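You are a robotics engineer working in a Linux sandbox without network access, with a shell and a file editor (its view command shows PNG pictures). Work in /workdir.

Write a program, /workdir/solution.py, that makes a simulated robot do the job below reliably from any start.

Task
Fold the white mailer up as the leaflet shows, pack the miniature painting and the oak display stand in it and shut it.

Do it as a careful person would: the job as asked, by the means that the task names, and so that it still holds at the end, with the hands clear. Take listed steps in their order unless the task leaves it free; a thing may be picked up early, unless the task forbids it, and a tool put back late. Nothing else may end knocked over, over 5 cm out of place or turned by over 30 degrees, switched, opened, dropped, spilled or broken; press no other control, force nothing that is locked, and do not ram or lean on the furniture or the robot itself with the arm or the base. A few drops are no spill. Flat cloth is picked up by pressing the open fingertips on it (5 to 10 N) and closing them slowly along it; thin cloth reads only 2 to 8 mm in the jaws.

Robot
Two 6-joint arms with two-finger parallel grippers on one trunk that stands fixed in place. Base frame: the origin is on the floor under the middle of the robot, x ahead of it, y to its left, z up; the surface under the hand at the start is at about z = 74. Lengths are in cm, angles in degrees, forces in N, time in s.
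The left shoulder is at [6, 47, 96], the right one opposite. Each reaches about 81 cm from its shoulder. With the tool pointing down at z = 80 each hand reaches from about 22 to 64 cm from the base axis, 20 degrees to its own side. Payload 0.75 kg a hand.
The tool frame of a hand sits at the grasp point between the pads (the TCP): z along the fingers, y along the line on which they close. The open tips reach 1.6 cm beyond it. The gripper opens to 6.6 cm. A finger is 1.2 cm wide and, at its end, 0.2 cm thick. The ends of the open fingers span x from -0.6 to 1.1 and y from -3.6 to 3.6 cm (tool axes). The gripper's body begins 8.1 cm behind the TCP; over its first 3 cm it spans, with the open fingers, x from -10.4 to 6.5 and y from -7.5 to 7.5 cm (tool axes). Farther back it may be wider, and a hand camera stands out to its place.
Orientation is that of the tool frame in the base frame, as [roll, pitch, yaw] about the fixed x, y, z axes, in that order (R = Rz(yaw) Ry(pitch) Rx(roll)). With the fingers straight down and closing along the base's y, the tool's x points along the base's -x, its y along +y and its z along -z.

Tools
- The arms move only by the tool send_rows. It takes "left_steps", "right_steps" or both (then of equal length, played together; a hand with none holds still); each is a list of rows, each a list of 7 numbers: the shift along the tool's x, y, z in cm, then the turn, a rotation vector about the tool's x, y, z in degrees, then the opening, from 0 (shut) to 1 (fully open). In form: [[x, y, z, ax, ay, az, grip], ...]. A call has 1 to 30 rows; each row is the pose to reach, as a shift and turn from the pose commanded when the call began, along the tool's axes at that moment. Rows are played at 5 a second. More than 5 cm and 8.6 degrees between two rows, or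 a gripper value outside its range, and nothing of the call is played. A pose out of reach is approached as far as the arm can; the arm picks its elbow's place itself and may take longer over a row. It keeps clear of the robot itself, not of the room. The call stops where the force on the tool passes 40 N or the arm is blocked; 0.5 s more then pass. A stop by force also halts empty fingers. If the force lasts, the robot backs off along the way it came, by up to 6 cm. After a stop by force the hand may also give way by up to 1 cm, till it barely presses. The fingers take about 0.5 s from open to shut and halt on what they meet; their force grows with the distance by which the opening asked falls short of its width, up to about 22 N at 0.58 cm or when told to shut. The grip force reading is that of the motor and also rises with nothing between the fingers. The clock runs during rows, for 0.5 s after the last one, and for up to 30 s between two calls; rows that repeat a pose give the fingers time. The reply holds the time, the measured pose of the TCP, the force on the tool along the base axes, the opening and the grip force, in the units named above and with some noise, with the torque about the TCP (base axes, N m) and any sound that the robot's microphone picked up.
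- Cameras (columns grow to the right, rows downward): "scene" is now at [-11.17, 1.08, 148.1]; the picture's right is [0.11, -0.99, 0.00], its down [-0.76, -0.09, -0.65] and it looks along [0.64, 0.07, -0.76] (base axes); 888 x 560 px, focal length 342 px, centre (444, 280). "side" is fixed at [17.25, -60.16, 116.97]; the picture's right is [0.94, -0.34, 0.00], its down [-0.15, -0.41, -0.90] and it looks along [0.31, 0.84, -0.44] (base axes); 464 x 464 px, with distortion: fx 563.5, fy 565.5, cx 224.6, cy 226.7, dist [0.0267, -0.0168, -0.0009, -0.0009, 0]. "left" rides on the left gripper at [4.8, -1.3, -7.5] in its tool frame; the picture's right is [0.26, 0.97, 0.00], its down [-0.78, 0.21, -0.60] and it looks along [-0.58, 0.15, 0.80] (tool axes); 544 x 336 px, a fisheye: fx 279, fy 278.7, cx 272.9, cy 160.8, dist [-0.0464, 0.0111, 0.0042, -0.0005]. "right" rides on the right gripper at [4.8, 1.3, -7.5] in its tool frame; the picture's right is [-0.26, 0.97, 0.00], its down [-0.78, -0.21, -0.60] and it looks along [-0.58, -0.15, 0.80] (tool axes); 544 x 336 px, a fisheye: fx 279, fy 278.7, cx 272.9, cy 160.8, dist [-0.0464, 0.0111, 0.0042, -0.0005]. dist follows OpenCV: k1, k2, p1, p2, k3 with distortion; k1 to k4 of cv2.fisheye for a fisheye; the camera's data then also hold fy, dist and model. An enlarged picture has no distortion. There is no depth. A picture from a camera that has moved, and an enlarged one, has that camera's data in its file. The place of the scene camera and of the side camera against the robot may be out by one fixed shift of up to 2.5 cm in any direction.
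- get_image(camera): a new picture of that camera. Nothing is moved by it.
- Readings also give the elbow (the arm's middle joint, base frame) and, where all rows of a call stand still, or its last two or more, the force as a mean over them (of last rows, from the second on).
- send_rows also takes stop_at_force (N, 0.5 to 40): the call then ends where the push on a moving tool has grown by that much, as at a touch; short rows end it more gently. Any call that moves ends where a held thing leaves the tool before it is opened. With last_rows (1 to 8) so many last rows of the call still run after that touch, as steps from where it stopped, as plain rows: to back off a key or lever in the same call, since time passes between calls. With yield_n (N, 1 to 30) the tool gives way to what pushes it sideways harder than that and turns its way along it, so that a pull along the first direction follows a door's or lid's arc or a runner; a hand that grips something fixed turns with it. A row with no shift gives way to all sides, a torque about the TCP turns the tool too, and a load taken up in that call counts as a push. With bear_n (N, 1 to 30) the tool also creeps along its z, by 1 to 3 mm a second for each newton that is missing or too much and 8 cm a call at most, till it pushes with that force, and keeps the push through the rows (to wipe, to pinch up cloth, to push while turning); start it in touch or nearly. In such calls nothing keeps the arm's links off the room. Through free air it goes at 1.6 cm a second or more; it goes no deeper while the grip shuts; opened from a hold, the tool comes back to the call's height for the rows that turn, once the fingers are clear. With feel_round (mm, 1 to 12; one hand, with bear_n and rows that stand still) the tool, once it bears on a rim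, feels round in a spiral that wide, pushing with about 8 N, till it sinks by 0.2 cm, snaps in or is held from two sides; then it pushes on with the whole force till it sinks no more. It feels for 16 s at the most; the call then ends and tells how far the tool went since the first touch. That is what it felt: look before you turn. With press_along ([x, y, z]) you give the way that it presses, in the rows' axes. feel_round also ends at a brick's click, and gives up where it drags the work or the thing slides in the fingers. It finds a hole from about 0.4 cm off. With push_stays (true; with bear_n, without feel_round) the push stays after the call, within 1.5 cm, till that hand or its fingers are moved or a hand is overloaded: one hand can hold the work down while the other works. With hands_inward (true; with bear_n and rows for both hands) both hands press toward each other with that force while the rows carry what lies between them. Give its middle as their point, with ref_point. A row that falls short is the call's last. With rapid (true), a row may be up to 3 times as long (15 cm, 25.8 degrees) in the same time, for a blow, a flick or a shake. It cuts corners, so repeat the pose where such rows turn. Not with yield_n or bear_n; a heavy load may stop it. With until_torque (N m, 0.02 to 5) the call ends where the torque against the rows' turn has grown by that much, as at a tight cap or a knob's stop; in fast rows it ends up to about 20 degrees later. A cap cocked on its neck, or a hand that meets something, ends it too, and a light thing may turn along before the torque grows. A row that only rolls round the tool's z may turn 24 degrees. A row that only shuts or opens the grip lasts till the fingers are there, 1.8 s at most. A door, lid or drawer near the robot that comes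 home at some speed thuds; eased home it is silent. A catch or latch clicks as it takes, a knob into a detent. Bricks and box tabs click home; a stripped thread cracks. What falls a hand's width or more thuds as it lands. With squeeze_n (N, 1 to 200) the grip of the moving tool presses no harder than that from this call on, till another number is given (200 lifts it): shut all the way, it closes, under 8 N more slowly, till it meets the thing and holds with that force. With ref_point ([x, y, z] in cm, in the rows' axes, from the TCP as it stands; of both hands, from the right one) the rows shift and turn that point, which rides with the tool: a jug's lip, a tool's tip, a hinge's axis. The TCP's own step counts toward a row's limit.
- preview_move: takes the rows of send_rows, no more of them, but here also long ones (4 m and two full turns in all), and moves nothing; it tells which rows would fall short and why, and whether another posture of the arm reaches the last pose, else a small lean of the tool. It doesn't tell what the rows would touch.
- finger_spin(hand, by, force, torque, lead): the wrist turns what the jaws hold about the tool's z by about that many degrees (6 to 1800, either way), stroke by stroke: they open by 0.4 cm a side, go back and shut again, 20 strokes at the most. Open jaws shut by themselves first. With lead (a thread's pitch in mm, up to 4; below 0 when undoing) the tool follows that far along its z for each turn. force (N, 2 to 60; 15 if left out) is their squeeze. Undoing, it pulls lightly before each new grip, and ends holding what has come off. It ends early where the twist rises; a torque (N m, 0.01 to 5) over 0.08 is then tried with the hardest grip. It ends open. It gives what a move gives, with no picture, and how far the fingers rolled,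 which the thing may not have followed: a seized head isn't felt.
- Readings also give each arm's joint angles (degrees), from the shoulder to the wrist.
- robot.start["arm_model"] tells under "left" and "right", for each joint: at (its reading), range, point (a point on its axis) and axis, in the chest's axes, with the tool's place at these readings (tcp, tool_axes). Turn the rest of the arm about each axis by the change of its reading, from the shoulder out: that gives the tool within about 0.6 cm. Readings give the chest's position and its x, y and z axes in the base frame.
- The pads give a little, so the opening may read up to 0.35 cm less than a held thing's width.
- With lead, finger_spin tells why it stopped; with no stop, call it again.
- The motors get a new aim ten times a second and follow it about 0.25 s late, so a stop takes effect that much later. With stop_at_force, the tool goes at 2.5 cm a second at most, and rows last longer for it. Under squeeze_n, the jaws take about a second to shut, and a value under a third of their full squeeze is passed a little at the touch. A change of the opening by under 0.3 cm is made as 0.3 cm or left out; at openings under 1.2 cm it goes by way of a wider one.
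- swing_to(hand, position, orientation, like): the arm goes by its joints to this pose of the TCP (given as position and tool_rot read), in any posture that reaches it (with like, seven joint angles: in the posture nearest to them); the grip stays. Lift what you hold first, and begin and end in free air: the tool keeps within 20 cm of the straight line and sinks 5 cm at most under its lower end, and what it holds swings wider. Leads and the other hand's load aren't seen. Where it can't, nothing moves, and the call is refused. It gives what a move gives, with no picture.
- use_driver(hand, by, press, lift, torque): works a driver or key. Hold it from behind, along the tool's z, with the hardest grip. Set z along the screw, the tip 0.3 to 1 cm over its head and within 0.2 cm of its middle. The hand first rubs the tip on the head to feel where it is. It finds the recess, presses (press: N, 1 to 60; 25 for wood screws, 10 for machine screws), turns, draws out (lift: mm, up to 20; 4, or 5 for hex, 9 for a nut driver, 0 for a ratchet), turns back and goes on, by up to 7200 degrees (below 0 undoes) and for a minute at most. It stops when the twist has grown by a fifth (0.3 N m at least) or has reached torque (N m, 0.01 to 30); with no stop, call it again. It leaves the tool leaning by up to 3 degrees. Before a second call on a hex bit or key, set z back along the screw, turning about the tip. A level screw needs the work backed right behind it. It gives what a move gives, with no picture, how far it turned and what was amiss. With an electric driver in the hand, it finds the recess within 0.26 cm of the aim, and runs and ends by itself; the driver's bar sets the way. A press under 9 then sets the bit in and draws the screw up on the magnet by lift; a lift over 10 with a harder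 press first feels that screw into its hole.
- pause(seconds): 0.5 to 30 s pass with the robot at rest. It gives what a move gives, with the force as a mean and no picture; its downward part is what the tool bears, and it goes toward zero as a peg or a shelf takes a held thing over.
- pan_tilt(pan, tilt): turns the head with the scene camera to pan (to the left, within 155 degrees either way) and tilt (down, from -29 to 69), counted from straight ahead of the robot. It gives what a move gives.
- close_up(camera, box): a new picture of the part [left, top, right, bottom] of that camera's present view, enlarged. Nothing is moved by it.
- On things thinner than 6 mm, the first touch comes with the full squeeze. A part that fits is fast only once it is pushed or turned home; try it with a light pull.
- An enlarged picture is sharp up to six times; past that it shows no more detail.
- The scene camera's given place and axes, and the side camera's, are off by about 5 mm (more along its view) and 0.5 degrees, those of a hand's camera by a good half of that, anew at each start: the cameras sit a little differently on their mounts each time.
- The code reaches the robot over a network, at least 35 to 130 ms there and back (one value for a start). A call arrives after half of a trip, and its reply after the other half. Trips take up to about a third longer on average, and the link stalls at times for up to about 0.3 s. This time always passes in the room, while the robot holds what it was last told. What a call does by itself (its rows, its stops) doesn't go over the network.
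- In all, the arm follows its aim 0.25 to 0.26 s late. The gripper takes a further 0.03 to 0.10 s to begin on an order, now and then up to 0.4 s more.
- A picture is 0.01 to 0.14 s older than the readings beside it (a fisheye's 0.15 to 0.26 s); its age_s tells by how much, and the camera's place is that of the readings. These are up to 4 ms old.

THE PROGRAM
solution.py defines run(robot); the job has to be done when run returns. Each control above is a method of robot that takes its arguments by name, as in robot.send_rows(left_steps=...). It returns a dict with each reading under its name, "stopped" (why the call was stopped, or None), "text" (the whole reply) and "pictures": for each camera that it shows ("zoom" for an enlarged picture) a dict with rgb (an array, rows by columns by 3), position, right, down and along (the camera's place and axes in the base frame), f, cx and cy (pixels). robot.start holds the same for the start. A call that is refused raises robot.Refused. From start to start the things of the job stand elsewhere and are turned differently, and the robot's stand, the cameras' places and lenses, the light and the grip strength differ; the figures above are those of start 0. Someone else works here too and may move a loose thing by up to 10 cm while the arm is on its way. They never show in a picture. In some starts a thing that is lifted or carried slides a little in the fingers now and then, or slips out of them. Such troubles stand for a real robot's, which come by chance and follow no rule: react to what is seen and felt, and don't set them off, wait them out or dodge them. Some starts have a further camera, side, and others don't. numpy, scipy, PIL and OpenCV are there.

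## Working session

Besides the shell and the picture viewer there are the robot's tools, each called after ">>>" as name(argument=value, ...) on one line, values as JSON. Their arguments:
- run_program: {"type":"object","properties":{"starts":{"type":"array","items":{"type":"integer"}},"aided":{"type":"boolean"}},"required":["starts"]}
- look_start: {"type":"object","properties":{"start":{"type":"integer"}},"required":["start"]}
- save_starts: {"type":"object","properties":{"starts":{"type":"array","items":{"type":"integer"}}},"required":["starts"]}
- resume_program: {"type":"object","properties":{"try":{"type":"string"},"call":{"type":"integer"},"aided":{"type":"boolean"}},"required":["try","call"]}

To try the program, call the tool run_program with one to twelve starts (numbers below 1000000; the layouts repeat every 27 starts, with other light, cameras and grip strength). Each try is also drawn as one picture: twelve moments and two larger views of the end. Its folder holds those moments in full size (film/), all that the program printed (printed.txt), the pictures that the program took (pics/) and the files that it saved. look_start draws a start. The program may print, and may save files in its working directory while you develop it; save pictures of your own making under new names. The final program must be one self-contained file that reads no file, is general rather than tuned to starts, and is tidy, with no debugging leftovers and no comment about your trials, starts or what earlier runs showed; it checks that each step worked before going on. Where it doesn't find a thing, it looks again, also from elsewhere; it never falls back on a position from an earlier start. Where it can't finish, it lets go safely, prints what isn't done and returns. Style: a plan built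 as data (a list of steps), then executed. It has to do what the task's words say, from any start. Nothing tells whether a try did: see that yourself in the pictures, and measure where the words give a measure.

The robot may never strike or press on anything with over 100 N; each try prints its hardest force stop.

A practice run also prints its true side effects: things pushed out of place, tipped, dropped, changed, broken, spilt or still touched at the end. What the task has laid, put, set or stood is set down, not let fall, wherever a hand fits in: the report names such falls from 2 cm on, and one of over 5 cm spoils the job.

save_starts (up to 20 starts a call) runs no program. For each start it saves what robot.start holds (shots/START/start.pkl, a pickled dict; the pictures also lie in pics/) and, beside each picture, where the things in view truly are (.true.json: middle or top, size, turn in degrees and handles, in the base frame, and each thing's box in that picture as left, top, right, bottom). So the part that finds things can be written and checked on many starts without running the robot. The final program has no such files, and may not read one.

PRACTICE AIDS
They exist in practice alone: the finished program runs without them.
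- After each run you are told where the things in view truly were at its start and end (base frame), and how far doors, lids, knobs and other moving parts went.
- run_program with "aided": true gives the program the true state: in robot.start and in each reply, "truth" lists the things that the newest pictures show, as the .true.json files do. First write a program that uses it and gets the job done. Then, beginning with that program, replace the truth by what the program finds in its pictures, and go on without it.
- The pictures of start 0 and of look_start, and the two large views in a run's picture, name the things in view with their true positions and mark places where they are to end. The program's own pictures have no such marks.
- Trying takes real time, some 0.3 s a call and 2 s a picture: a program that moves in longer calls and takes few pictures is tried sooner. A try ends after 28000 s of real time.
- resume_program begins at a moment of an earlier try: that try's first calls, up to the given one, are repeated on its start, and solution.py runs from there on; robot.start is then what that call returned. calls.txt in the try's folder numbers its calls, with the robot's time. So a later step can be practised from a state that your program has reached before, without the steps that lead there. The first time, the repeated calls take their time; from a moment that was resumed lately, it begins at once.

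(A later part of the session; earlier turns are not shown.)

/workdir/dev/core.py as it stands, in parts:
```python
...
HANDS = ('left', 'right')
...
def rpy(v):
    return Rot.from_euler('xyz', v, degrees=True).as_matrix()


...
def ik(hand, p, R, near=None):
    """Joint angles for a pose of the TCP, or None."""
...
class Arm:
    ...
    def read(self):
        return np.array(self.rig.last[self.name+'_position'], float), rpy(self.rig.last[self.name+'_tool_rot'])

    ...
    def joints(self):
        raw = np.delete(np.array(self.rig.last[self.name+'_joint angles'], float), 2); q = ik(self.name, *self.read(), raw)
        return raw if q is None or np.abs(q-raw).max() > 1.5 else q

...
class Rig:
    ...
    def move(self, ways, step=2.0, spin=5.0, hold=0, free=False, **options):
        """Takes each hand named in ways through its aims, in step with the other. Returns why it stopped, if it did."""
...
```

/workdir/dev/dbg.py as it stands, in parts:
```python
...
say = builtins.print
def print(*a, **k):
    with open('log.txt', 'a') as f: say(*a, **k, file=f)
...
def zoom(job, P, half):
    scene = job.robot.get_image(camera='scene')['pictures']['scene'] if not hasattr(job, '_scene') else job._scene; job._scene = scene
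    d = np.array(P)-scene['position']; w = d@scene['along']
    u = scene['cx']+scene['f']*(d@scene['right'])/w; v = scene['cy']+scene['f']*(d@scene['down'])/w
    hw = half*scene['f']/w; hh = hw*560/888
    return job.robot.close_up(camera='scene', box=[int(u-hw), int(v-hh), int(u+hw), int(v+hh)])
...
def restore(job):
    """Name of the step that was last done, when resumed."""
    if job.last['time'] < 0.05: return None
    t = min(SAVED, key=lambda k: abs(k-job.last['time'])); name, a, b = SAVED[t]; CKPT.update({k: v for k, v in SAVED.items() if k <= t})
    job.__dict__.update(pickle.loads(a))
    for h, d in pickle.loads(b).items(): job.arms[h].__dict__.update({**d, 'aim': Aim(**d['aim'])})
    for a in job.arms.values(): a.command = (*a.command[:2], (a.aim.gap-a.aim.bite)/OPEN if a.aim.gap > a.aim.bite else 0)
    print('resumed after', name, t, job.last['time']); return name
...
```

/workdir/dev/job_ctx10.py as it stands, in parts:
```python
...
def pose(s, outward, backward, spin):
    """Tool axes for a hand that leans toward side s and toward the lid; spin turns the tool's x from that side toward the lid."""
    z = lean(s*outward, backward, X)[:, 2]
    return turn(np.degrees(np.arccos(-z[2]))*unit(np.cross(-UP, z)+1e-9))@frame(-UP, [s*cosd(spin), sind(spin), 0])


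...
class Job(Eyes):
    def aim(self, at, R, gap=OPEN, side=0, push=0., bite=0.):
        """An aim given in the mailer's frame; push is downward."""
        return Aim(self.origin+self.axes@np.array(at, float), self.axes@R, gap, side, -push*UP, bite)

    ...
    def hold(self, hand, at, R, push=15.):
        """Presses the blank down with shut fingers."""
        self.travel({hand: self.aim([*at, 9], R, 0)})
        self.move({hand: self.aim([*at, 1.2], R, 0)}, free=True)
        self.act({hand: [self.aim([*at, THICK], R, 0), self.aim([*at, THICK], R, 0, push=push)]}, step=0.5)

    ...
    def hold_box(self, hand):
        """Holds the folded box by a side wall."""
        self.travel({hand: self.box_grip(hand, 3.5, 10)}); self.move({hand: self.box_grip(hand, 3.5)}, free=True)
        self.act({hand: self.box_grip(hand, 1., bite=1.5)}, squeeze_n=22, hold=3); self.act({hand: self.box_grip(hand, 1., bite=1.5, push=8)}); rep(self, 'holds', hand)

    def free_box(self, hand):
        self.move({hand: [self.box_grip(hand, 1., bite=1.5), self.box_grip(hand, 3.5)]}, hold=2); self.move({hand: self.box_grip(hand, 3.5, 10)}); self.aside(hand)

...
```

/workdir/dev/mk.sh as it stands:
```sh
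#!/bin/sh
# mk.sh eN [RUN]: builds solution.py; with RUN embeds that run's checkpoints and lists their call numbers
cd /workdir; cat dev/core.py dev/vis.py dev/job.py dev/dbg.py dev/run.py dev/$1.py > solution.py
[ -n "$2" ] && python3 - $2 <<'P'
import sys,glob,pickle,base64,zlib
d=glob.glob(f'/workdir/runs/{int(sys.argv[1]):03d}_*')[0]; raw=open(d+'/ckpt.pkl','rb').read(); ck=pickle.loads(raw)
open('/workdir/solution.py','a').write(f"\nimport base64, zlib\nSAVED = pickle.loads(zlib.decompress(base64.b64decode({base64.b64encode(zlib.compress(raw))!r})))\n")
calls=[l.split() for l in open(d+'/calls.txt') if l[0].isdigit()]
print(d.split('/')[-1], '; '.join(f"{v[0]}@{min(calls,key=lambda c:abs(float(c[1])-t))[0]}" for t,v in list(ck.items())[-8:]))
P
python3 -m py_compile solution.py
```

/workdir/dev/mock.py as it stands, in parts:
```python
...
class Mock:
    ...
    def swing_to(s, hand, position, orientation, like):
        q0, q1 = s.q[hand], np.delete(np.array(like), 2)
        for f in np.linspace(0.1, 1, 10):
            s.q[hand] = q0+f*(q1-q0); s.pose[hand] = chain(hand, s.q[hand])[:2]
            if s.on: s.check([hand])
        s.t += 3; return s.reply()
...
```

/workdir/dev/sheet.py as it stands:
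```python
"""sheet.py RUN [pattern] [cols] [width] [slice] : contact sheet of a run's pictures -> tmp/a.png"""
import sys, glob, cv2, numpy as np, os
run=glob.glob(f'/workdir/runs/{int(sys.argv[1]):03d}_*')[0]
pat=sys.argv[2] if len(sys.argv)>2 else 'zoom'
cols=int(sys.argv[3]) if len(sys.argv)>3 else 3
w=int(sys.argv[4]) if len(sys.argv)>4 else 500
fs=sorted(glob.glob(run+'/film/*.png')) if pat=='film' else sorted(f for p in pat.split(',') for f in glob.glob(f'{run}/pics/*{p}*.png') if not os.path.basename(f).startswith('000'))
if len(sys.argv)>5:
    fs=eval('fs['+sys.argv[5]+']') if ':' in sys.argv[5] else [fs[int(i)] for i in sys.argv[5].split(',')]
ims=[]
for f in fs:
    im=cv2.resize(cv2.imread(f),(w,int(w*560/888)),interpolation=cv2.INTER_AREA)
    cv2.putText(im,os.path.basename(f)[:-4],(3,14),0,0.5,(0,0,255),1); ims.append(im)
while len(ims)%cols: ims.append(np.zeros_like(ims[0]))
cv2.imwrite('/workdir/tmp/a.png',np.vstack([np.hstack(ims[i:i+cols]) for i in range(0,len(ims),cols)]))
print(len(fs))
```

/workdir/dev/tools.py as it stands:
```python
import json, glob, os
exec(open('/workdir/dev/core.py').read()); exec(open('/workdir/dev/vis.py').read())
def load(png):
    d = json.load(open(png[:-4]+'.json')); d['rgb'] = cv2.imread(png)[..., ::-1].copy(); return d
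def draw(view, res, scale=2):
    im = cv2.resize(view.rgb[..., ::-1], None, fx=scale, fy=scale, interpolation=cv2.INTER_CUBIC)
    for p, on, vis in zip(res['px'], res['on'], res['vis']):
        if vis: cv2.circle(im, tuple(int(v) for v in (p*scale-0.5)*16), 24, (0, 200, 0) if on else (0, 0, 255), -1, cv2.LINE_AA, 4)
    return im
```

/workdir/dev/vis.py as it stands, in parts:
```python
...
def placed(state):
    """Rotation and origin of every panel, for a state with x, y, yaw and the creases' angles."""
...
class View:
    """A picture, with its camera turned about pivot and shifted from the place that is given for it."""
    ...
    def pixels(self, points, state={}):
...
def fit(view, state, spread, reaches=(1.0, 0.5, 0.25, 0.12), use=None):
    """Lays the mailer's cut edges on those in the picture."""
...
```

```bash
cd /workdir; cat > tmp/t15.py <<'E'
import pickle,sys
exec(open('/workdir/dev/tools.py').read())
np.set_printoptions(precision=2,suppress=True,linewidth=200)
T=pickle.load(open('runs/059_start6/trace.pkl','rb'))
for c,r in T:
    if 70<r['time']<95 or 275<r['time']<345:
        h='left'; raw=np.delete(np.array(r[h+'_joint angles']),2); q=ik(h,np.array(r[h+'_position']),rpy(r[h+'_tool_rot']),raw); qc=ik(h,*c[h][:2],raw)
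        print(f"{r['time']:.1f}",np.array(r[h+'_position']),'read-cmd',np.array(r[h+'_position'])-c[h][0],q-qc,r[h+'_finger_gap'],np.array(r[h+'_contact_force']),(r['stopped'] or '')[:60])
E
python3 tmp/t15.py; grep -c . runs/059_start6/calls.txt; awk '$2>275 && $2<335' runs/059_start6/calls.txt | tr '\n' ';'
```

```text
76.6 [33.59 19.86 82.06] read-cmd [-0.42  0.53 -0.35] [-0.05  0.04  0.75 -0.2   0.38  0.73] 6.28 [-10.2   9.    3.8] 
77.5 [33.49 19.85 77.96] read-cmd [-0.01 -0.04 -0.01] [ 0.01  0.1  -0.18  0.17  0.23 -0.2 ] 6.28 [ 3.7 -4.3  5.3] 
78.8 [33.41 19.91 76.1 ] read-cmd [ 0.08  0.07 -0.06] [-0.19  0.23 -0.3   0.08  0.4  -0.38] 6.28 [ 3.6 -1.8  6.3] 
80.2 [33.41 19.87 75.69] read-cmd [-0.25  0.25  0.23] [-0.01 -0.49  0.22 -0.05  1.03  0.15] 6.32 [-7.6  7.2 16.6] 
81.2 [33.42 19.85 75.68] read-cmd [ 0.24 -0.27  0.85] [ 0.01 -1.21 -0.16  0.06  0.59  0.35] 6.36 [-2.7  2.  24.5] 
82.6 [33.47 20.17 75.65] read-cmd [0.45 0.42 1.23] [-0.89 -2.15  0.62 -0.14  0.82  0.09] 5.58 [-1.6  1.2  2.3] stopped in row 4 (left hand): the force on the tool passed i
87.5 [33.71 17.38 76.59] read-cmd [0.49 0.23 0.71] [-0.4  -0.96  0.46 -0.85  0.18  0.46] 3.74 [-9.2 19.6 12.9] 
90.7 [33.7  19.62 75.7 ] read-cmd [-0.08 -0.11 -0.44] [ 0.5   0.98 -0.7  -1.14  0.51  1.11] 6.28 [ 8.3 -8.9 -1.9] 
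91.5 [33.68 19.64 75.69] read-cmd [ 0.79 -0.98  1.56] [ 0.38 -2.05 -0.59 -0.59 -0.12  0.72] 6.24 [ 2.1 -2.2 18.3] 
93.1 [33.73 19.63 75.64] read-cmd [ 0.71 -0.12  1.22] [-0.47 -1.75 -0.14 -0.55  0.45  0.23] 4.76 [-5.9 10.9 18.1] 
275.2 [40.8  25.85 79.16] read-cmd [-0.21 -0.58  1.83] [ 0.81 -3.16  1.42  0.58  0.44  1.66] 6.55 [-9.5  3.7  7.8] 
276.4 [41.23 24.75 78.28] read-cmd [-0.15 -0.77  1.93] [ 0.92 -3.    1.23  0.66  0.84  1.89] 6.55 [-9.3  3.3  7.5] 
277.6 [41.81 23.58 77.62] read-cmd [-0.3  -0.66  1.84] [ 0.81 -2.93  1.49  0.63  0.79  1.35] 6.55 [-10.8   6.7   8. ] 
278.8 [42.76 22.31 77.2 ] read-cmd [-0.2  -0.55  1.84] [ 0.56 -2.76  1.41  0.65  0.92  1.21] 6.55 [-10.3   6.6   7.2] 
279.9 [43.4  20.78 76.91] read-cmd [-0.14 -0.6   1.91] [ 0.68 -2.92  1.15 -0.01  0.37  1.73] 6.55 [-10.4   5.7   7.1] 
280.9 [43.46 20.68 77.92] read-cmd [-0.32 -0.55  0.43] [ 0.74 -0.58  0.29  0.26  0.32  1.81] 6.59 [ 12.1  -3.5 -13.1] 
282.1 [44.41 19.87 78.49] read-cmd [-0.7   0.22 -0.06] [-0.08 -0.52  1.25 -0.32  0.32  1.79] 6.59 [ -4.3   7.6 -10.2] 
286.1 [36.59 17.19 83.2 ] read-cmd [ 0.64 -0.15  1.09] [ 0.03 -1.53 -0.23  0.6  -0.45  2.04] 6.59 [11.6 -0.8 -8.2] 
288.5 [30.65 15.24 82.49] read-cmd [ 0.94 -0.74  2.35] [ 0.45 -3.83 -0.51  0.38 -1.2   2.32] 6.59 [ 6.9 -0.6  5.8] 
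313.7 [36.04 25.72 86.92] read-cmd [ 0.06 -0.79  1.05] [ 1.14 -1.23 -0.18  1.    0.62  1.57] 6.55 [11.3 -3.7 -8.8] 
315.7 [36.46 26.1  91.88] read-cmd [-0.53 -0.39  0.66] [ 0.52 -1.26  0.72  0.62  0.71  1.75] 6.55 [-3.1 -1.4 -9.7] 
321.1 [37.19 30.8  95.88] read-cmd [-0.55 -0.06  0.5 ] [-0.57 -0.9   0.25  1.81  1.4  -0.25] 6.55 [-0.2  1.6 -6.5] 
326.7 [30.51 18.02 79.59] read-cmd [-0.06 -0.39  1.84] [ 0.24 -3.01  0.02  0.38  1.92  0.77] 0.0 [-6.6  8.9  4.3] 
328.1 [30.75 17.92 76.94] read-cmd [ 0.47 -1.    2.25] [ 0.41 -3.29 -0.63 -0.41  1.75  1.65] 0.0 [ 4.2 -1.8  5.8] 
328.9 [30.34 18.31 76.17] read-cmd [ 0.57 -1.24  2.22] [ 0.5  -3.18 -0.76  0.12  1.36  1.14] 0.0 [ 2.8 -3.3  5. ] 
331.3 [36.33 15.55 75.87] read-cmd [-0.12 -0.78  2.13] [ 0.74 -3.15  0.59  0.21  0.76  1.25] 0.0 [-12.9   8.3   7.9] 
332.1 [36.61 15.48 76.  ] read-cmd [-0.33 -0.42  1.41] [ 0.45 -2.09  0.36  0.57  1.33  0.48] 0.0 [-7.9  5.7  1.3] 
333.3 [36.98 15.17 81.61] read-cmd [-0.51 -0.18  0.34] [ 0.34 -0.42 -0.17  0.66  1.43  0.13] 0.0 [-2.9  2.2 -8.3] 
335.5 [36.99 30.94 95.47] read-cmd [-0.59 -0.21  0.47] [-0.04 -0.89  0.22  1.25  1.23 -0.21] 6.59 [-1.4  0.2 -9. ] 
342.5 [37.12 30.99 95.78] read-cmd [-0.46 -0.16  0.78] [-0.21 -1.13 -0.12  1.26  1.49 -0.2 ] 6.59 [ 1.4 -0.3 -6.1] 
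343.9 [37.14 30.98 95.82] read-cmd [-0.44 -0.17  0.82] [-0.23 -1.16 -0.14  1.32  1.47 -0.25] 6.59 [ 1.3 -1.  -5.1] 
237
159 275.2 s send_rows;160 276.4 s send_rows;161 277.6 s send_rows;162 278.8 s send_rows;163 279.9 s send_rows;164 280.9 s send_rows;165 282.1 s send_rows;166 286.1 s send_rows;167 288.5 s send_rows;168 309.1 s pause;169 313.7 s send_rows;170 315.7 s send_rows;171 321.1 s send_rows;172 321.1 s close_up;173 322.3 s pause;174 322.4 s get_image;175 323.5 s pause;176 326.7 s send_rows;177 328.1 s send_rows;178 328.9 s send_rows;179 331.3 s send_rows;180 332.1 s send_rows;181 333.3 s send_rows;
```

```bash
cd /workdir; cat > dev/e13.py <<'E'
def run(robot):
    j = Job(robot); restore(j); h = 'left'; arm = j.arms[h]
    def tell(tag): say(tag, arm.read()[0]-arm.command[0], j.last['time'], arm.gap, arm.force)
    r = robot.preview_move(left_steps=[[0, 0, 0, 0, 0, 0, 1], [0, 0, 3, 0, 0, 0, 1]]); say({k: v for k, v in r.items() if k in ('text', 'stopped')}, list(r))
    j.hold_box(h); tell('hold')
    def same():
        p, R = arm.command[:2]
        try:
            j.last = robot.swing_to(hand=h, position=p.tolist(), orientation=Rot.from_matrix(R).as_euler('xyz', degrees=True).tolist(), like=np.insert(arm.joints(), 2, 0).tolist()); say([l for l in j.last['text'].split('\n') if not l.startswith(('left_', 'right_', 'chest', 'head'))])
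        except robot.Refused as e: say('refused', e)
        tell('swung')
    same(); j.free_box(h)
    j.hold(h, (-16, 0), pose(-1, 17, -3, 180), 12); tell('table'); same()
    j.move({h: j.aim([-16, 0, 1.5], pose(-1, 17, -3, 180), 0)}); tell('up'); same()
    say(j.move({h: j.aim([-16, 0, -2], pose(-1, 17, -3, 180), 0)}, stop_at_force=8)); tell('stop'); say(arm.read()[0])
    for z in (3, 6, 3): j.move({h: j.aim([-16, 0, z], pose(-1, 17, -3, 180), 0)}); tell(z)
    same()
    for z in (6, 3): j.move({h: j.aim([-16, 0, z], pose(-1, 17, -3, 180), 0)}); tell(z)
E
sh dev/mk.sh e13 56
```

```text
056_start4 out@292; packL@312; packR@331; tuck@348; bendR@370; bendL@391; wings@403; shut@431
```

>>> resume_program(try="056_start4", call=403)

```text
start 4: the program ran to its end; ended at 1022 s after 23 calls; force stops 0; side effects: none; picture: runs/060_start4/film.png
truly, at the start (base frame, cm): white mailer middle [36.2, 12.9, 74.1], turned -126.0 degrees; miniature painting middle [35.5, 42.6, 74.9], turned -35.0 degrees; white mailer inside top [36.5, 12.7, 74.3], turned -126.0 degrees; oak display stand middle [43.8, -13.6, 74.8], turned -30.0 degrees; white mailer right wall top middle [27.1, 0.2, 74.1], turned to 0.0 degrees (shut 90.0, open 0.0); white mailer right outer wall middle [29.0, 2.9, 74.1], turned to -0.0 degrees (shut 90.0, open 0.0); white mailer right inner wall middle [25.2, -2.4, 74.1], turned to 0.0 degrees (shut 90.0, open 0.0); white mailer right back ear middle [36.4, -1.4, 74.1], turned to 0.0 degrees (shut 90.0, open 0.0); white mailer right front ear middle [22.6, 8.5, 74.1], turned to -0.0 degrees (shut 90.0, open 0.0); white mailer right lid wing middle [44.1, -5.5, 74.1], turned to 0.0 degrees (shut 90.0, open 0.0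); white mailer back wall middle [43.2, 7.9, 74.1], turned to -0.0 degrees (shut 90.0, open 0.0); white mailer front wall middle [29.2, 17.9, 74.1], turned to 0.0 degrees (shut 90.0, open 0.0); white mailer lid middle [50.1, 3.0, 74.1], turned to -0.0 degrees (shut 90.0, open 0.0); white mailer left front ear middle [36.0, 27.2, 74.1], turned to -0.0 degrees (shut 90.0, open 0.0); white mailer left inner wall middle [47.2, 28.2, 74.1], turned to 0.0 degrees (shut 90.0, open 0.0); white mailer left wall top middle [45.3, 25.6, 74.1], turned to 0.0 degrees (shut 90.0, open 0.0)
truly, at the end (base frame, cm): white mailer middle [36.5, 5.2, 74.1], turned -84.0 degrees; miniature painting middle [36.3, 8.6, 75.2], turned -174.0 degrees; white mailer inside top [36.9, 5.3, 74.3], turned -84.0 degrees; oak display stand middle [37.7, 2.5, 75.1], turned 7.0 degrees; white mailer left outer wall middle [35.6, 14.5, 77.1], turned to 89.6 degrees (shut 90.0, open 0.0); white mailer left wall top middle [35.6, 14.2, 80.1], turned to 80.1 degrees (shut 90.0, open 0.0); white mailer left inner wall middle [35.6, 13.8, 77.3], turned to 99.1 degrees (shut 90.0, open 0.0); white mailer left lid wing middle [39.1, 13.5, 85.6], turned to 96.0 degrees (shut 90.0, open 0.0); white mailer front wall middle [30.9, 4.7, 77.1], turned to 90.2 degrees (shut 90.0, open 0.0); white mailer back wall middle [42.1, 5.8, 77.1], turned to 90.1 degrees (shut 90.0, open 0.0); white mailer lid middle [42.1, 5.8, 85.5], turned to 0.2 degrees (shut 90.0, open 0.0); white mailer tuck flap middle [40.1, 5.6, 92.8], turned to 47.6 degrees (shut 90.0, open 0.0); white mailer right inner wall middle [37.4, -3.3, 77.3], turned to 99.5 degrees (shut 90.0, open 0.0); white mailer right wall top middle [37.4, -3.7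, 80.1], turned to 79.7 degrees (shut 90.0, open 0.0); white mailer right lid wing middle [40.8, -2.3, 85.6], turned to 97.8 degrees (shut 90.0, open 0.0); white mailer right outer wall middle [37.5, -4.1, 77.1], turned to 89.6 degrees (shut 90.0, open 0.0)
truly, parts that move: white mailer right wall top turns from 90 (shut) to 0 (open) degrees: 0 at the start, 0 to 79.7 on the way, 79.7 at the end; white mailer right outer wall turns from 90 (shut) to 0 (open) degrees: -0 at the start, -0 to 89.6 on the way, 89.6 at the end; white mailer right inner wall turns from 90 (shut) to 0 (open) degrees: 0 at the start, 0 to 99.5 on the way, 99.5 at the end; white mailer right back ear turns from 90 (shut) to 0 (open) degrees: 0 at the start, 0 to 0 on the way, 0 at the end; white mailer right front ear turns from 90 (shut) to 0 (open) degrees: -0 at the start, -0 to -0 on the way, -0 at the end; white mailer right lid wing turns from 90 (shut) to 0 (open) degrees: 0 at the start, 0 to 97.9 on the way, 97.8 at the end; white mailer back wall turns from 90 (shut) to 0 (open) degrees: -0 at the start, -0 to 90.1 on the way, 90.1 at the end; white mailer front wall turns from 90 (shut) to 0 (open) degrees: 0 at the start, 0 to 90.2 on the way, 90.2 at the end
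{'stopped': None, 'text': 'every row is in reach'} ['stopped', 'text', 'every row is in reach', 'pictures']
hold [-0.09 -0.23  0.49] 995.2 0.85 [-3.9  6.9  9.4]
['time: 996.1']
swung [-0.08 -0.24  0.49] 996.1 0.85 [-4.1  3.2 15.3]
table [ 0.24 -0.09  0.36] 1011.3 0.0 [-0.7  2.1 15.6]
['time: 1012.1']
swung [ 0.24 -0.09  0.37] 1012.1 0.0 [-5.6  4.4 13.6]
up [-0.55  0.48 -1.51] 1013.3 0.0 [ 4.1 -5.  -9.2]
['time: 1014.1']
swung [-0.52  0.44 -1.32] 1014.1 0.0 [ 3.3 -3.6 -9.7]
stopped in row 2 (left hand): the force on the tool changed by as much as was asked; the commanded pose now lies on the row's line, as far along as the tool got
stop [0. 0. 0.] 1016.2 0.0 [0.6 0.2 2.6]
[34.45 21.77 75.56]
3 [-0.35  0.29 -1.08] 1017.2 0.0 [-2.3  0.8 -9.2]
6 [-0.33  0.33 -1.  ] 1018.3 0.0 [-1.1  1.2 -9.6]
3 [ 0.33 -0.16  0.63] 1019.3 0.0 [ 2.4 -1.9  4.8]
['time: 1020.2']
swung [ 0.03 -0.01 -0.03] 1020.2 0.0 [ 1.9 -1.5  6.1]
6 [-0.83  0.65 -1.74] 1021.3 0.0 [-2.4  0.9 -9.9]
3 [-0.08  0.16 -0.13] 1022.4 0.0 [ 3.8 -2.6  5.6]
```

```bash
cd /workdir
cut -c1-220 runs/052_start4/printed.txt | head -70; python3 dev/sheet.py 52 zoom 3 600
```

```text
resumed after square 630.5 630.5
== brace
near r: [8.81 1.25 1.77] miss0.2 gap 3.0 g0 F[13. -8.  6.] box 36.9,4.0,-86 LbE=81 LfE=82 RbE=85 RfE=89 Rin=23 b=83 f=73
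in r: [8.58 3.62 2.02] miss0.5 gap 3.0 g0 F[ 14. -10.   7.] box 36.9,4.0,-86 LbE=81 LfE=82 RbE=85 RfE=89 Rin=23 b=83 f=88
pinch r: [9.16 4.2  2.  ] miss0.4 gap 0.2 g25 F[12. -7.  7.] box 37.1,4.2,-84 LbE=81 LfE=82 RbE=93 RfE=89 Rin=23 b=81 f=89
pulled r: [9.18 4.15 1.87] miss0.7 gap 0.22 g25 F[ 7. -2.  6.] box 37.1,4.2,-84 LbE=81 LfE=82 RbE=93 RfE=89 Rin=23 b=83 f=90
alone r: [8.95 4.03 1.82] miss0.6 gap 0.2 g25 F[ 5. -1.  4.] box 37.0,4.4,-84 LfE=82 LlidW=14 RbE=92 RfE=89 Rin=23 b=84 f=90 lid=1
   box 36.8,4.5,-84 LfE=82 LlidW=14 RbE=92 RfE=89 Rin=23 b=84 f=90 lid=1
== upL
up 0 l: [-19.51  -1.72   3.85] miss0.2 gap 0.0 g21 F[-3. -2. -9.] box 36.7,4.6,-84 LbE=81 LfE=82 Lin=39 Lout=4 Ltop=7 RbE=92 RfE=89 Rin=23 b=84
up 3 l: [-16.06  -1.67   7.19] miss0.2 gap 0.0 g21 F[-4. -1. -8.] box 36.7,4.6,-83 LbE=81 LfE=82 Lin=52 LlidW=14 Lout=20 Ltop=13 RbE=92 RfE=89 b=84
up 6 l: [-11.68  -1.56   9.67] miss0.3 gap 0.0 g21 F[-9. -7.  2.] box 36.6,4.6,-83 LbE=82 LfE=87 Lin=52 LlidW=14 Lout=50 Ltop=12 RbE=93 RfE=89 b=84
up 9 l: [-6.35 -1.4   9.74] miss0.4 gap 0.0 g21 F[-10.  -6.   4.] box 36.5,4.5,-82 LbE=88 LfE=89 Lin=48 LlidW=14 Lout=84 Ltop=10 RbE=93 RfE=89 b=84
off l: [-21.    -1.76   7.48] miss0.2 gap 0.0 g20 F[ 6. 10. -9.] box 36.5,4.5,-82 Lin=27 Lout=39 Ltop=1 RbE=93 RfE=89 Rin=23 b=84 f=90 lid=1
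   box 36.5,4.6,-82 Lin=27 Lout=39 Ltop=1 RbE=93 RfE=89 Rin=23 b=84 f=90 lid=1
== rollL
side 13 l: [-6.62 -1.17  6.38] miss0.3 gap 4.19 g0 F[-11.  -6.   5.] box 36.4,4.5,-82 LbE=90 LfE=90 Lin=51 LlidW=14 Lout=90 Ltop=51 RbE=94 RfE=90 b=84
side 16 l: [-6.39 -1.24  4.64] miss0.3 gap 3.53 g0 F[-9. -5.  6.] box 36.4,4.5,-82 LbE=89 LfE=89 Lin=53 LlidW=14 Lout=86 Ltop=77 RbE=93 RfE=90 b=84
side 19 l: [-6.54 -1.05  3.02] miss0.3 gap 3.25 g0 F[-8. -5.  6.] box 36.4,4.6,-82 LbE=89 LfE=89 Lin=58 Lout=88 Ltop=90 RbE=93 RfE=90 b=84 f=90
side 22 l: [-6.42 -0.98  1.58] miss0.3 gap 3.25 g0 F[-10.  -4.   6.] box 36.4,4.6,-82 LbE=90 LfE=89 Lin=66 Lout=89 Ltop=90 RbE=93 RfE=89 b=84 f=90
squeeze l: [-9.21 -0.91  1.53] miss0.4 gap 0.9 g16 F[14.  5.  0.] box 36.4,4.7,-83 LbE=90 LfE=90 Lin=110 Lout=90 Ltop=70 RbE=92 RfE=89 Rin=23 b=84
down l: [-9.2  -0.89  1.47] miss0.5 gap 0.87 g18 F[-14.  -8.  23.] box 36.4,4.7,-83 LbE=90 LfE=90 Lin=106 Lout=90 Ltop=74 RbE=92 RfE=89 Rin=23 b=84
   box 36.4,4.7,-83 LbE=90 LfE=90 Lin=102 Lout=90 Ltop=79 RbE=92 RfE=89 Rin=23 b=84
== letgo
  ! ['heard: click, click']
unclamped r: [8.67 3.59 1.78] miss0.5 gap 3.0 g0 F[-4.  3. -1.] box 36.4,4.7,-83 LbE=90 LfE=90 Lin=101 Lout=90 Ltop=80 RbE=85 RfE=89 Rin=23 b=84
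off r: [9.02 1.34 9.51] miss0.3 gap 3.0 g0 F[  3.   0. -10.] box 36.4,4.7,-83 LbE=90 LfE=90 Lin=101 LlidW=14 Lout=90 Ltop=80 RbE=85 RfE=89 b=87 f=90 lid=1
   box 36.4,4.7,-83 LbE=90 LfE=90 Lin=101 LlidW=14 Lout=90 Ltop=80 RbE=85 RfE=89 b=87 f=90 lid=1
== upR
up 0 r: [19.2  -1.82  3.99] miss0.2 gap 0.0 g17 F[ 5. -2. -9.] box 36.5,4.6,-83 LbE=90 LfE=90 Lin=101 LlidW=14 Lout=90 Ltop=80 RfE=89 Rin=42 Rout=3 Rtop=8 b=87 f=90
up 3 r: [15.85 -1.5   7.48] miss0.4 gap 0.0 g18 F[ 2. -0. -9.] box 36.5,4.6,-83 LbE=90 LfE=90 Lin=101 LlidW=14 Lout=90 Ltop=80 RfE=89 Rin=49 Rout=24 Rtop=12 b=87 f=90
up 6 r: [11.53 -1.34  9.75] miss0.5 gap 0.0 g17 F[ 10. -10.   6.] box 36.4,4.6,-83 LbE=90 LfE=90 Lin=101 Lout=90 Ltop=80 RbE=85 RfE=89 Rin=48 Rout=54 Rtop=11 f=90
up 9 r: [ 6.23 -1.64  9.91] miss0.4 gap 0.0 g18 F[ 12. -10.   4.] box 36.4,4.6,-83 LbE=90 LfE=90 Lin=101 Lout=90 Ltop=80 RbE=90 RfE=90 Rin=38 Rout=90 Rtop=7 f=90
off r: [21.16 -1.94  7.53] miss0.2 gap 0.0 g17 F[-7. 12. -8.] box 36.4,4.6,-83 LbE=90 LfE=90 Lin=101 LlidW=14 Lout=90 Ltop=80 Rin=24 Rout=43 Rtop=1 b=87 f=90
   box 36.4,4.6,-83 LbE=90 LfE=90 Lin=101 LlidW=14 Lout=90 Ltop=80 Rin=24 Rout=43 Rtop=1 b=87 f=90
== rollR
side 13 r: [ 6.39 -1.28  6.47] miss0.5 gap 4.06 g0 F[ 14. -10.   5.] box 36.4,4.6,-84 LbE=90 LfE=90 Lin=101 Lout=90 Ltop=80 RbE=90 RfE=90 Rin=51 Rout=90 Rtop=45 f=90
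side 16 r: [ 6.24 -1.38  4.6 ] miss0.5 gap 3.6 g1 F[13. -8.  5.] box 36.4,4.6,-84 LbE=90 LfE=90 Lin=101 Lout=90 Ltop=80 RbE=89 RfE=89 Rin=51 Rout=88 Rtop=76 f=90
side 19 r: [ 6.49 -1.13  3.08] miss0.2 gap 3.11 g1 F[15. -8.  6.] box 36.4,4.6,-84 LbE=90 LfE=90 Lin=101 Lout=90 Ltop=80 RbE=90 RfE=90 Rin=51 Rout=90 Rtop=95 f=90
side 22 r: [ 6.38 -0.88  1.82] miss0.4 gap 3.19 g2 F[16. -9.  8.] box 36.4,4.6,-84 LbE=90 LfE=90 Lin=101 LlidW=14 Lout=90 Ltop=80 RbE=89 RfE=89 Rin=55 Rout=89 Rtop=98 f=90
squeeze r: [ 8.61 -1.04  1.75] miss0.5 gap 1.97 g18 F[-8.  4. -1.] box 36.3,4.5,-84 LbE=90 LfE=90 Lin=101 LlidW=14 Lout=90 Ltop=80 RbE=89 RfE=90 Rin=82 Rout=89 Rtop=84 f=90
squeeze r: [ 9.12 -1.03  1.83] miss0.3 gap 0.88 g15 F[-11.   8.  -8.] box 36.3,4.5,-84 LbE=90 LfE=90 Lin=101 LlidW=14 Lout=90 Ltop=80 RbE=90 RfE=90 Rin=109 Rout=90 Rtop=71 f=90
down r: [ 9.06 -0.9   1.73] miss0.5 gap 0.85 g20 F[ 26. -17.  24.] box 36.4,4.5,-84 LbE=90 LfE=90 Lin=101 LlidW=14 Lout=90 Ltop=80 RbE=90 RfE=90 Rin=103 Rout=90 Rtop=77 f=90
   box 36.4,4.5,-84 LbE=90 LfE=90 Lin=101 LlidW=14 Lout=90 Ltop=80 RbE=90 RfE=90 Rin=101 Rout=90 Rtop=80 f=90
== out
open r: [ 8.78 -0.7   1.75] miss0.6 gap 2.46 g0 F[-13.   8.  -8.] box 36.4,4.5,-84 LbE=90 LfE=90 Lin=101 LlidW=14 Lout=90 Ltop=80 RbE=90 RfE=90 Rin=100 Rout=90 Rtop=80 f=90
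out r: [10.91 -4.88 11.02] miss0.4 gap 6.59 g0 F[-15.   9.  -5.] box 36.4,4.5,-84 LbE=90 LfE=90 Lin=101 LlidW=14 Lout=90 Ltop=80 RfE=90 Rin=100 Rout=90 Rtop=80 b=88 f=90
open l: [-9.38 -0.96  1.17] miss0.6 gap 2.46 g0 F[ 0.  2. -8.] box 36.4,4.5,-84 LbE=90 LfE=90 Lin=100 LlidW=14 Lout=90 Ltop=79 RfE=90 Rin=100 Rout=90 Rtop=80 f=90
out l: [-11.08  -4.9   10.82] miss0.4 gap 6.59 g0 F[12.  6. -6.] box 36.4,4.5,-84 LbE=90 LfE=90 Lin=100 LlidW=14 Lout=90 Ltop=79 RbE=90 RfE=90 Rin=100 Rout=90 Rtop=80
look scene [ 0.27  0.01  0.    0.01  0.   -0.07] [ 36.67   4.94 -84.3 ] front=91~1 back=90~1 lid=-1~1 140/221
   box 36.4,4.5,-84 LbE=90 LfE=90 Lin=100 LlidW=14 Lout=90 Ltop=79 Rout=90 Rtop=80
1
```

View /workdir/tmp/a.png

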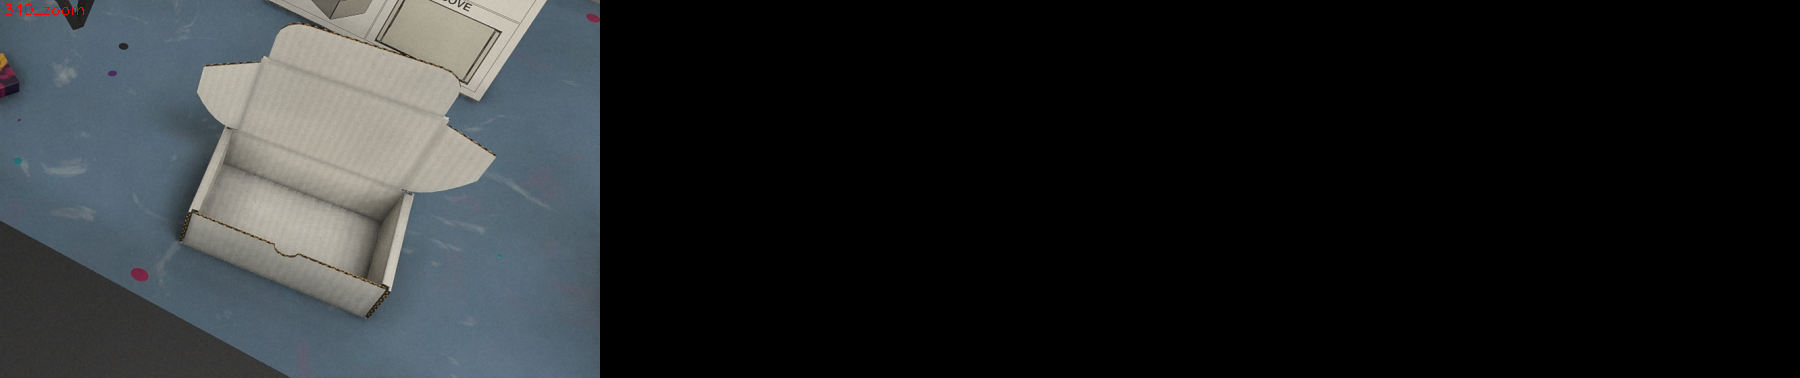

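```bash
cd /workdir; cat > tmp/t16.py <<'E'
exec(open('/workdir/dev/tools.py').read())
np.set_printoptions(precision=2,suppress=True,linewidth=200)
CAM=[f'cam {k}' for k in ('x','y','z','rx','ry','rz')]
v=View(load(glob.glob('runs/052_start4/pics/*zoom.png')[0]),np.array([35,5,74.]))
st=dict(x=36.4,y=4.5,yaw=-84,front=90,back=88.5,**{f'{h} {k}':a for h in HANDS for k,a in (('front ear',90),('back ear',90),('outer',90),('top',80),('inner',100))}); st['left wing']=14
r=fit(v,st,{**dict(zip(CAM,[1.5]*3+[.5]*3)),'back':2,'lid':2},(2,1.4,1,.5,.25,.12)); print({k:round(r['state'][k],2) for k in CAM+['back','lid']},r['found'],r['shown'])
im=draw(v,r,4)
P=placed(r['state'])['floor']
for y in (-5.8,):
  for z in (-.15,0):
    for p in v.pixels(np.array([[x,y,z] for x in np.arange(-8,8.1,2)])@P[0].T+P[1],r['state']): cv2.circle(im,tuple(int(a) for a in (p*4-.5)*16),24,(255,0,255),-1,cv2.LINE_AA,4)
cv2.imwrite('tmp/a.png',im[100:2000,950:3050])
E
python3 tmp/t16.py
```

```text
{'cam x': np.float64(-0.64), 'cam y': np.float64(0.23), 'cam z': np.float64(-1.77), 'cam rx': np.float64(0.09), 'cam ry': np.float64(-0.06), 'cam rz': np.float64(-0.12), 'back': np.float64(89.76), 'lid': np.float64(0.13)} {'front': 33, 'tuck': 45, 'left front ear': 0, 'left back ear': 0, 'left outer': 0, 'left top': 0, 'left inner': 0, 'left wing': 31, 'right front ear': 0, 'right back ear': 0, 'right outer': 0, 'right top': 0, 'right inner': 9, 'right wing': 27} {'front': 38, 'tuck': 50, 'left front ear': 0, 'left back ear': 1, 'left outer': 0, 'left top': 2, 'left inner': 0, 'left wing': 31, 'right front ear': 16, 'right back ear': 23, 'right outer': 13, 'right top': 2, 'right inner': 29, 'right wing': 31}
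```

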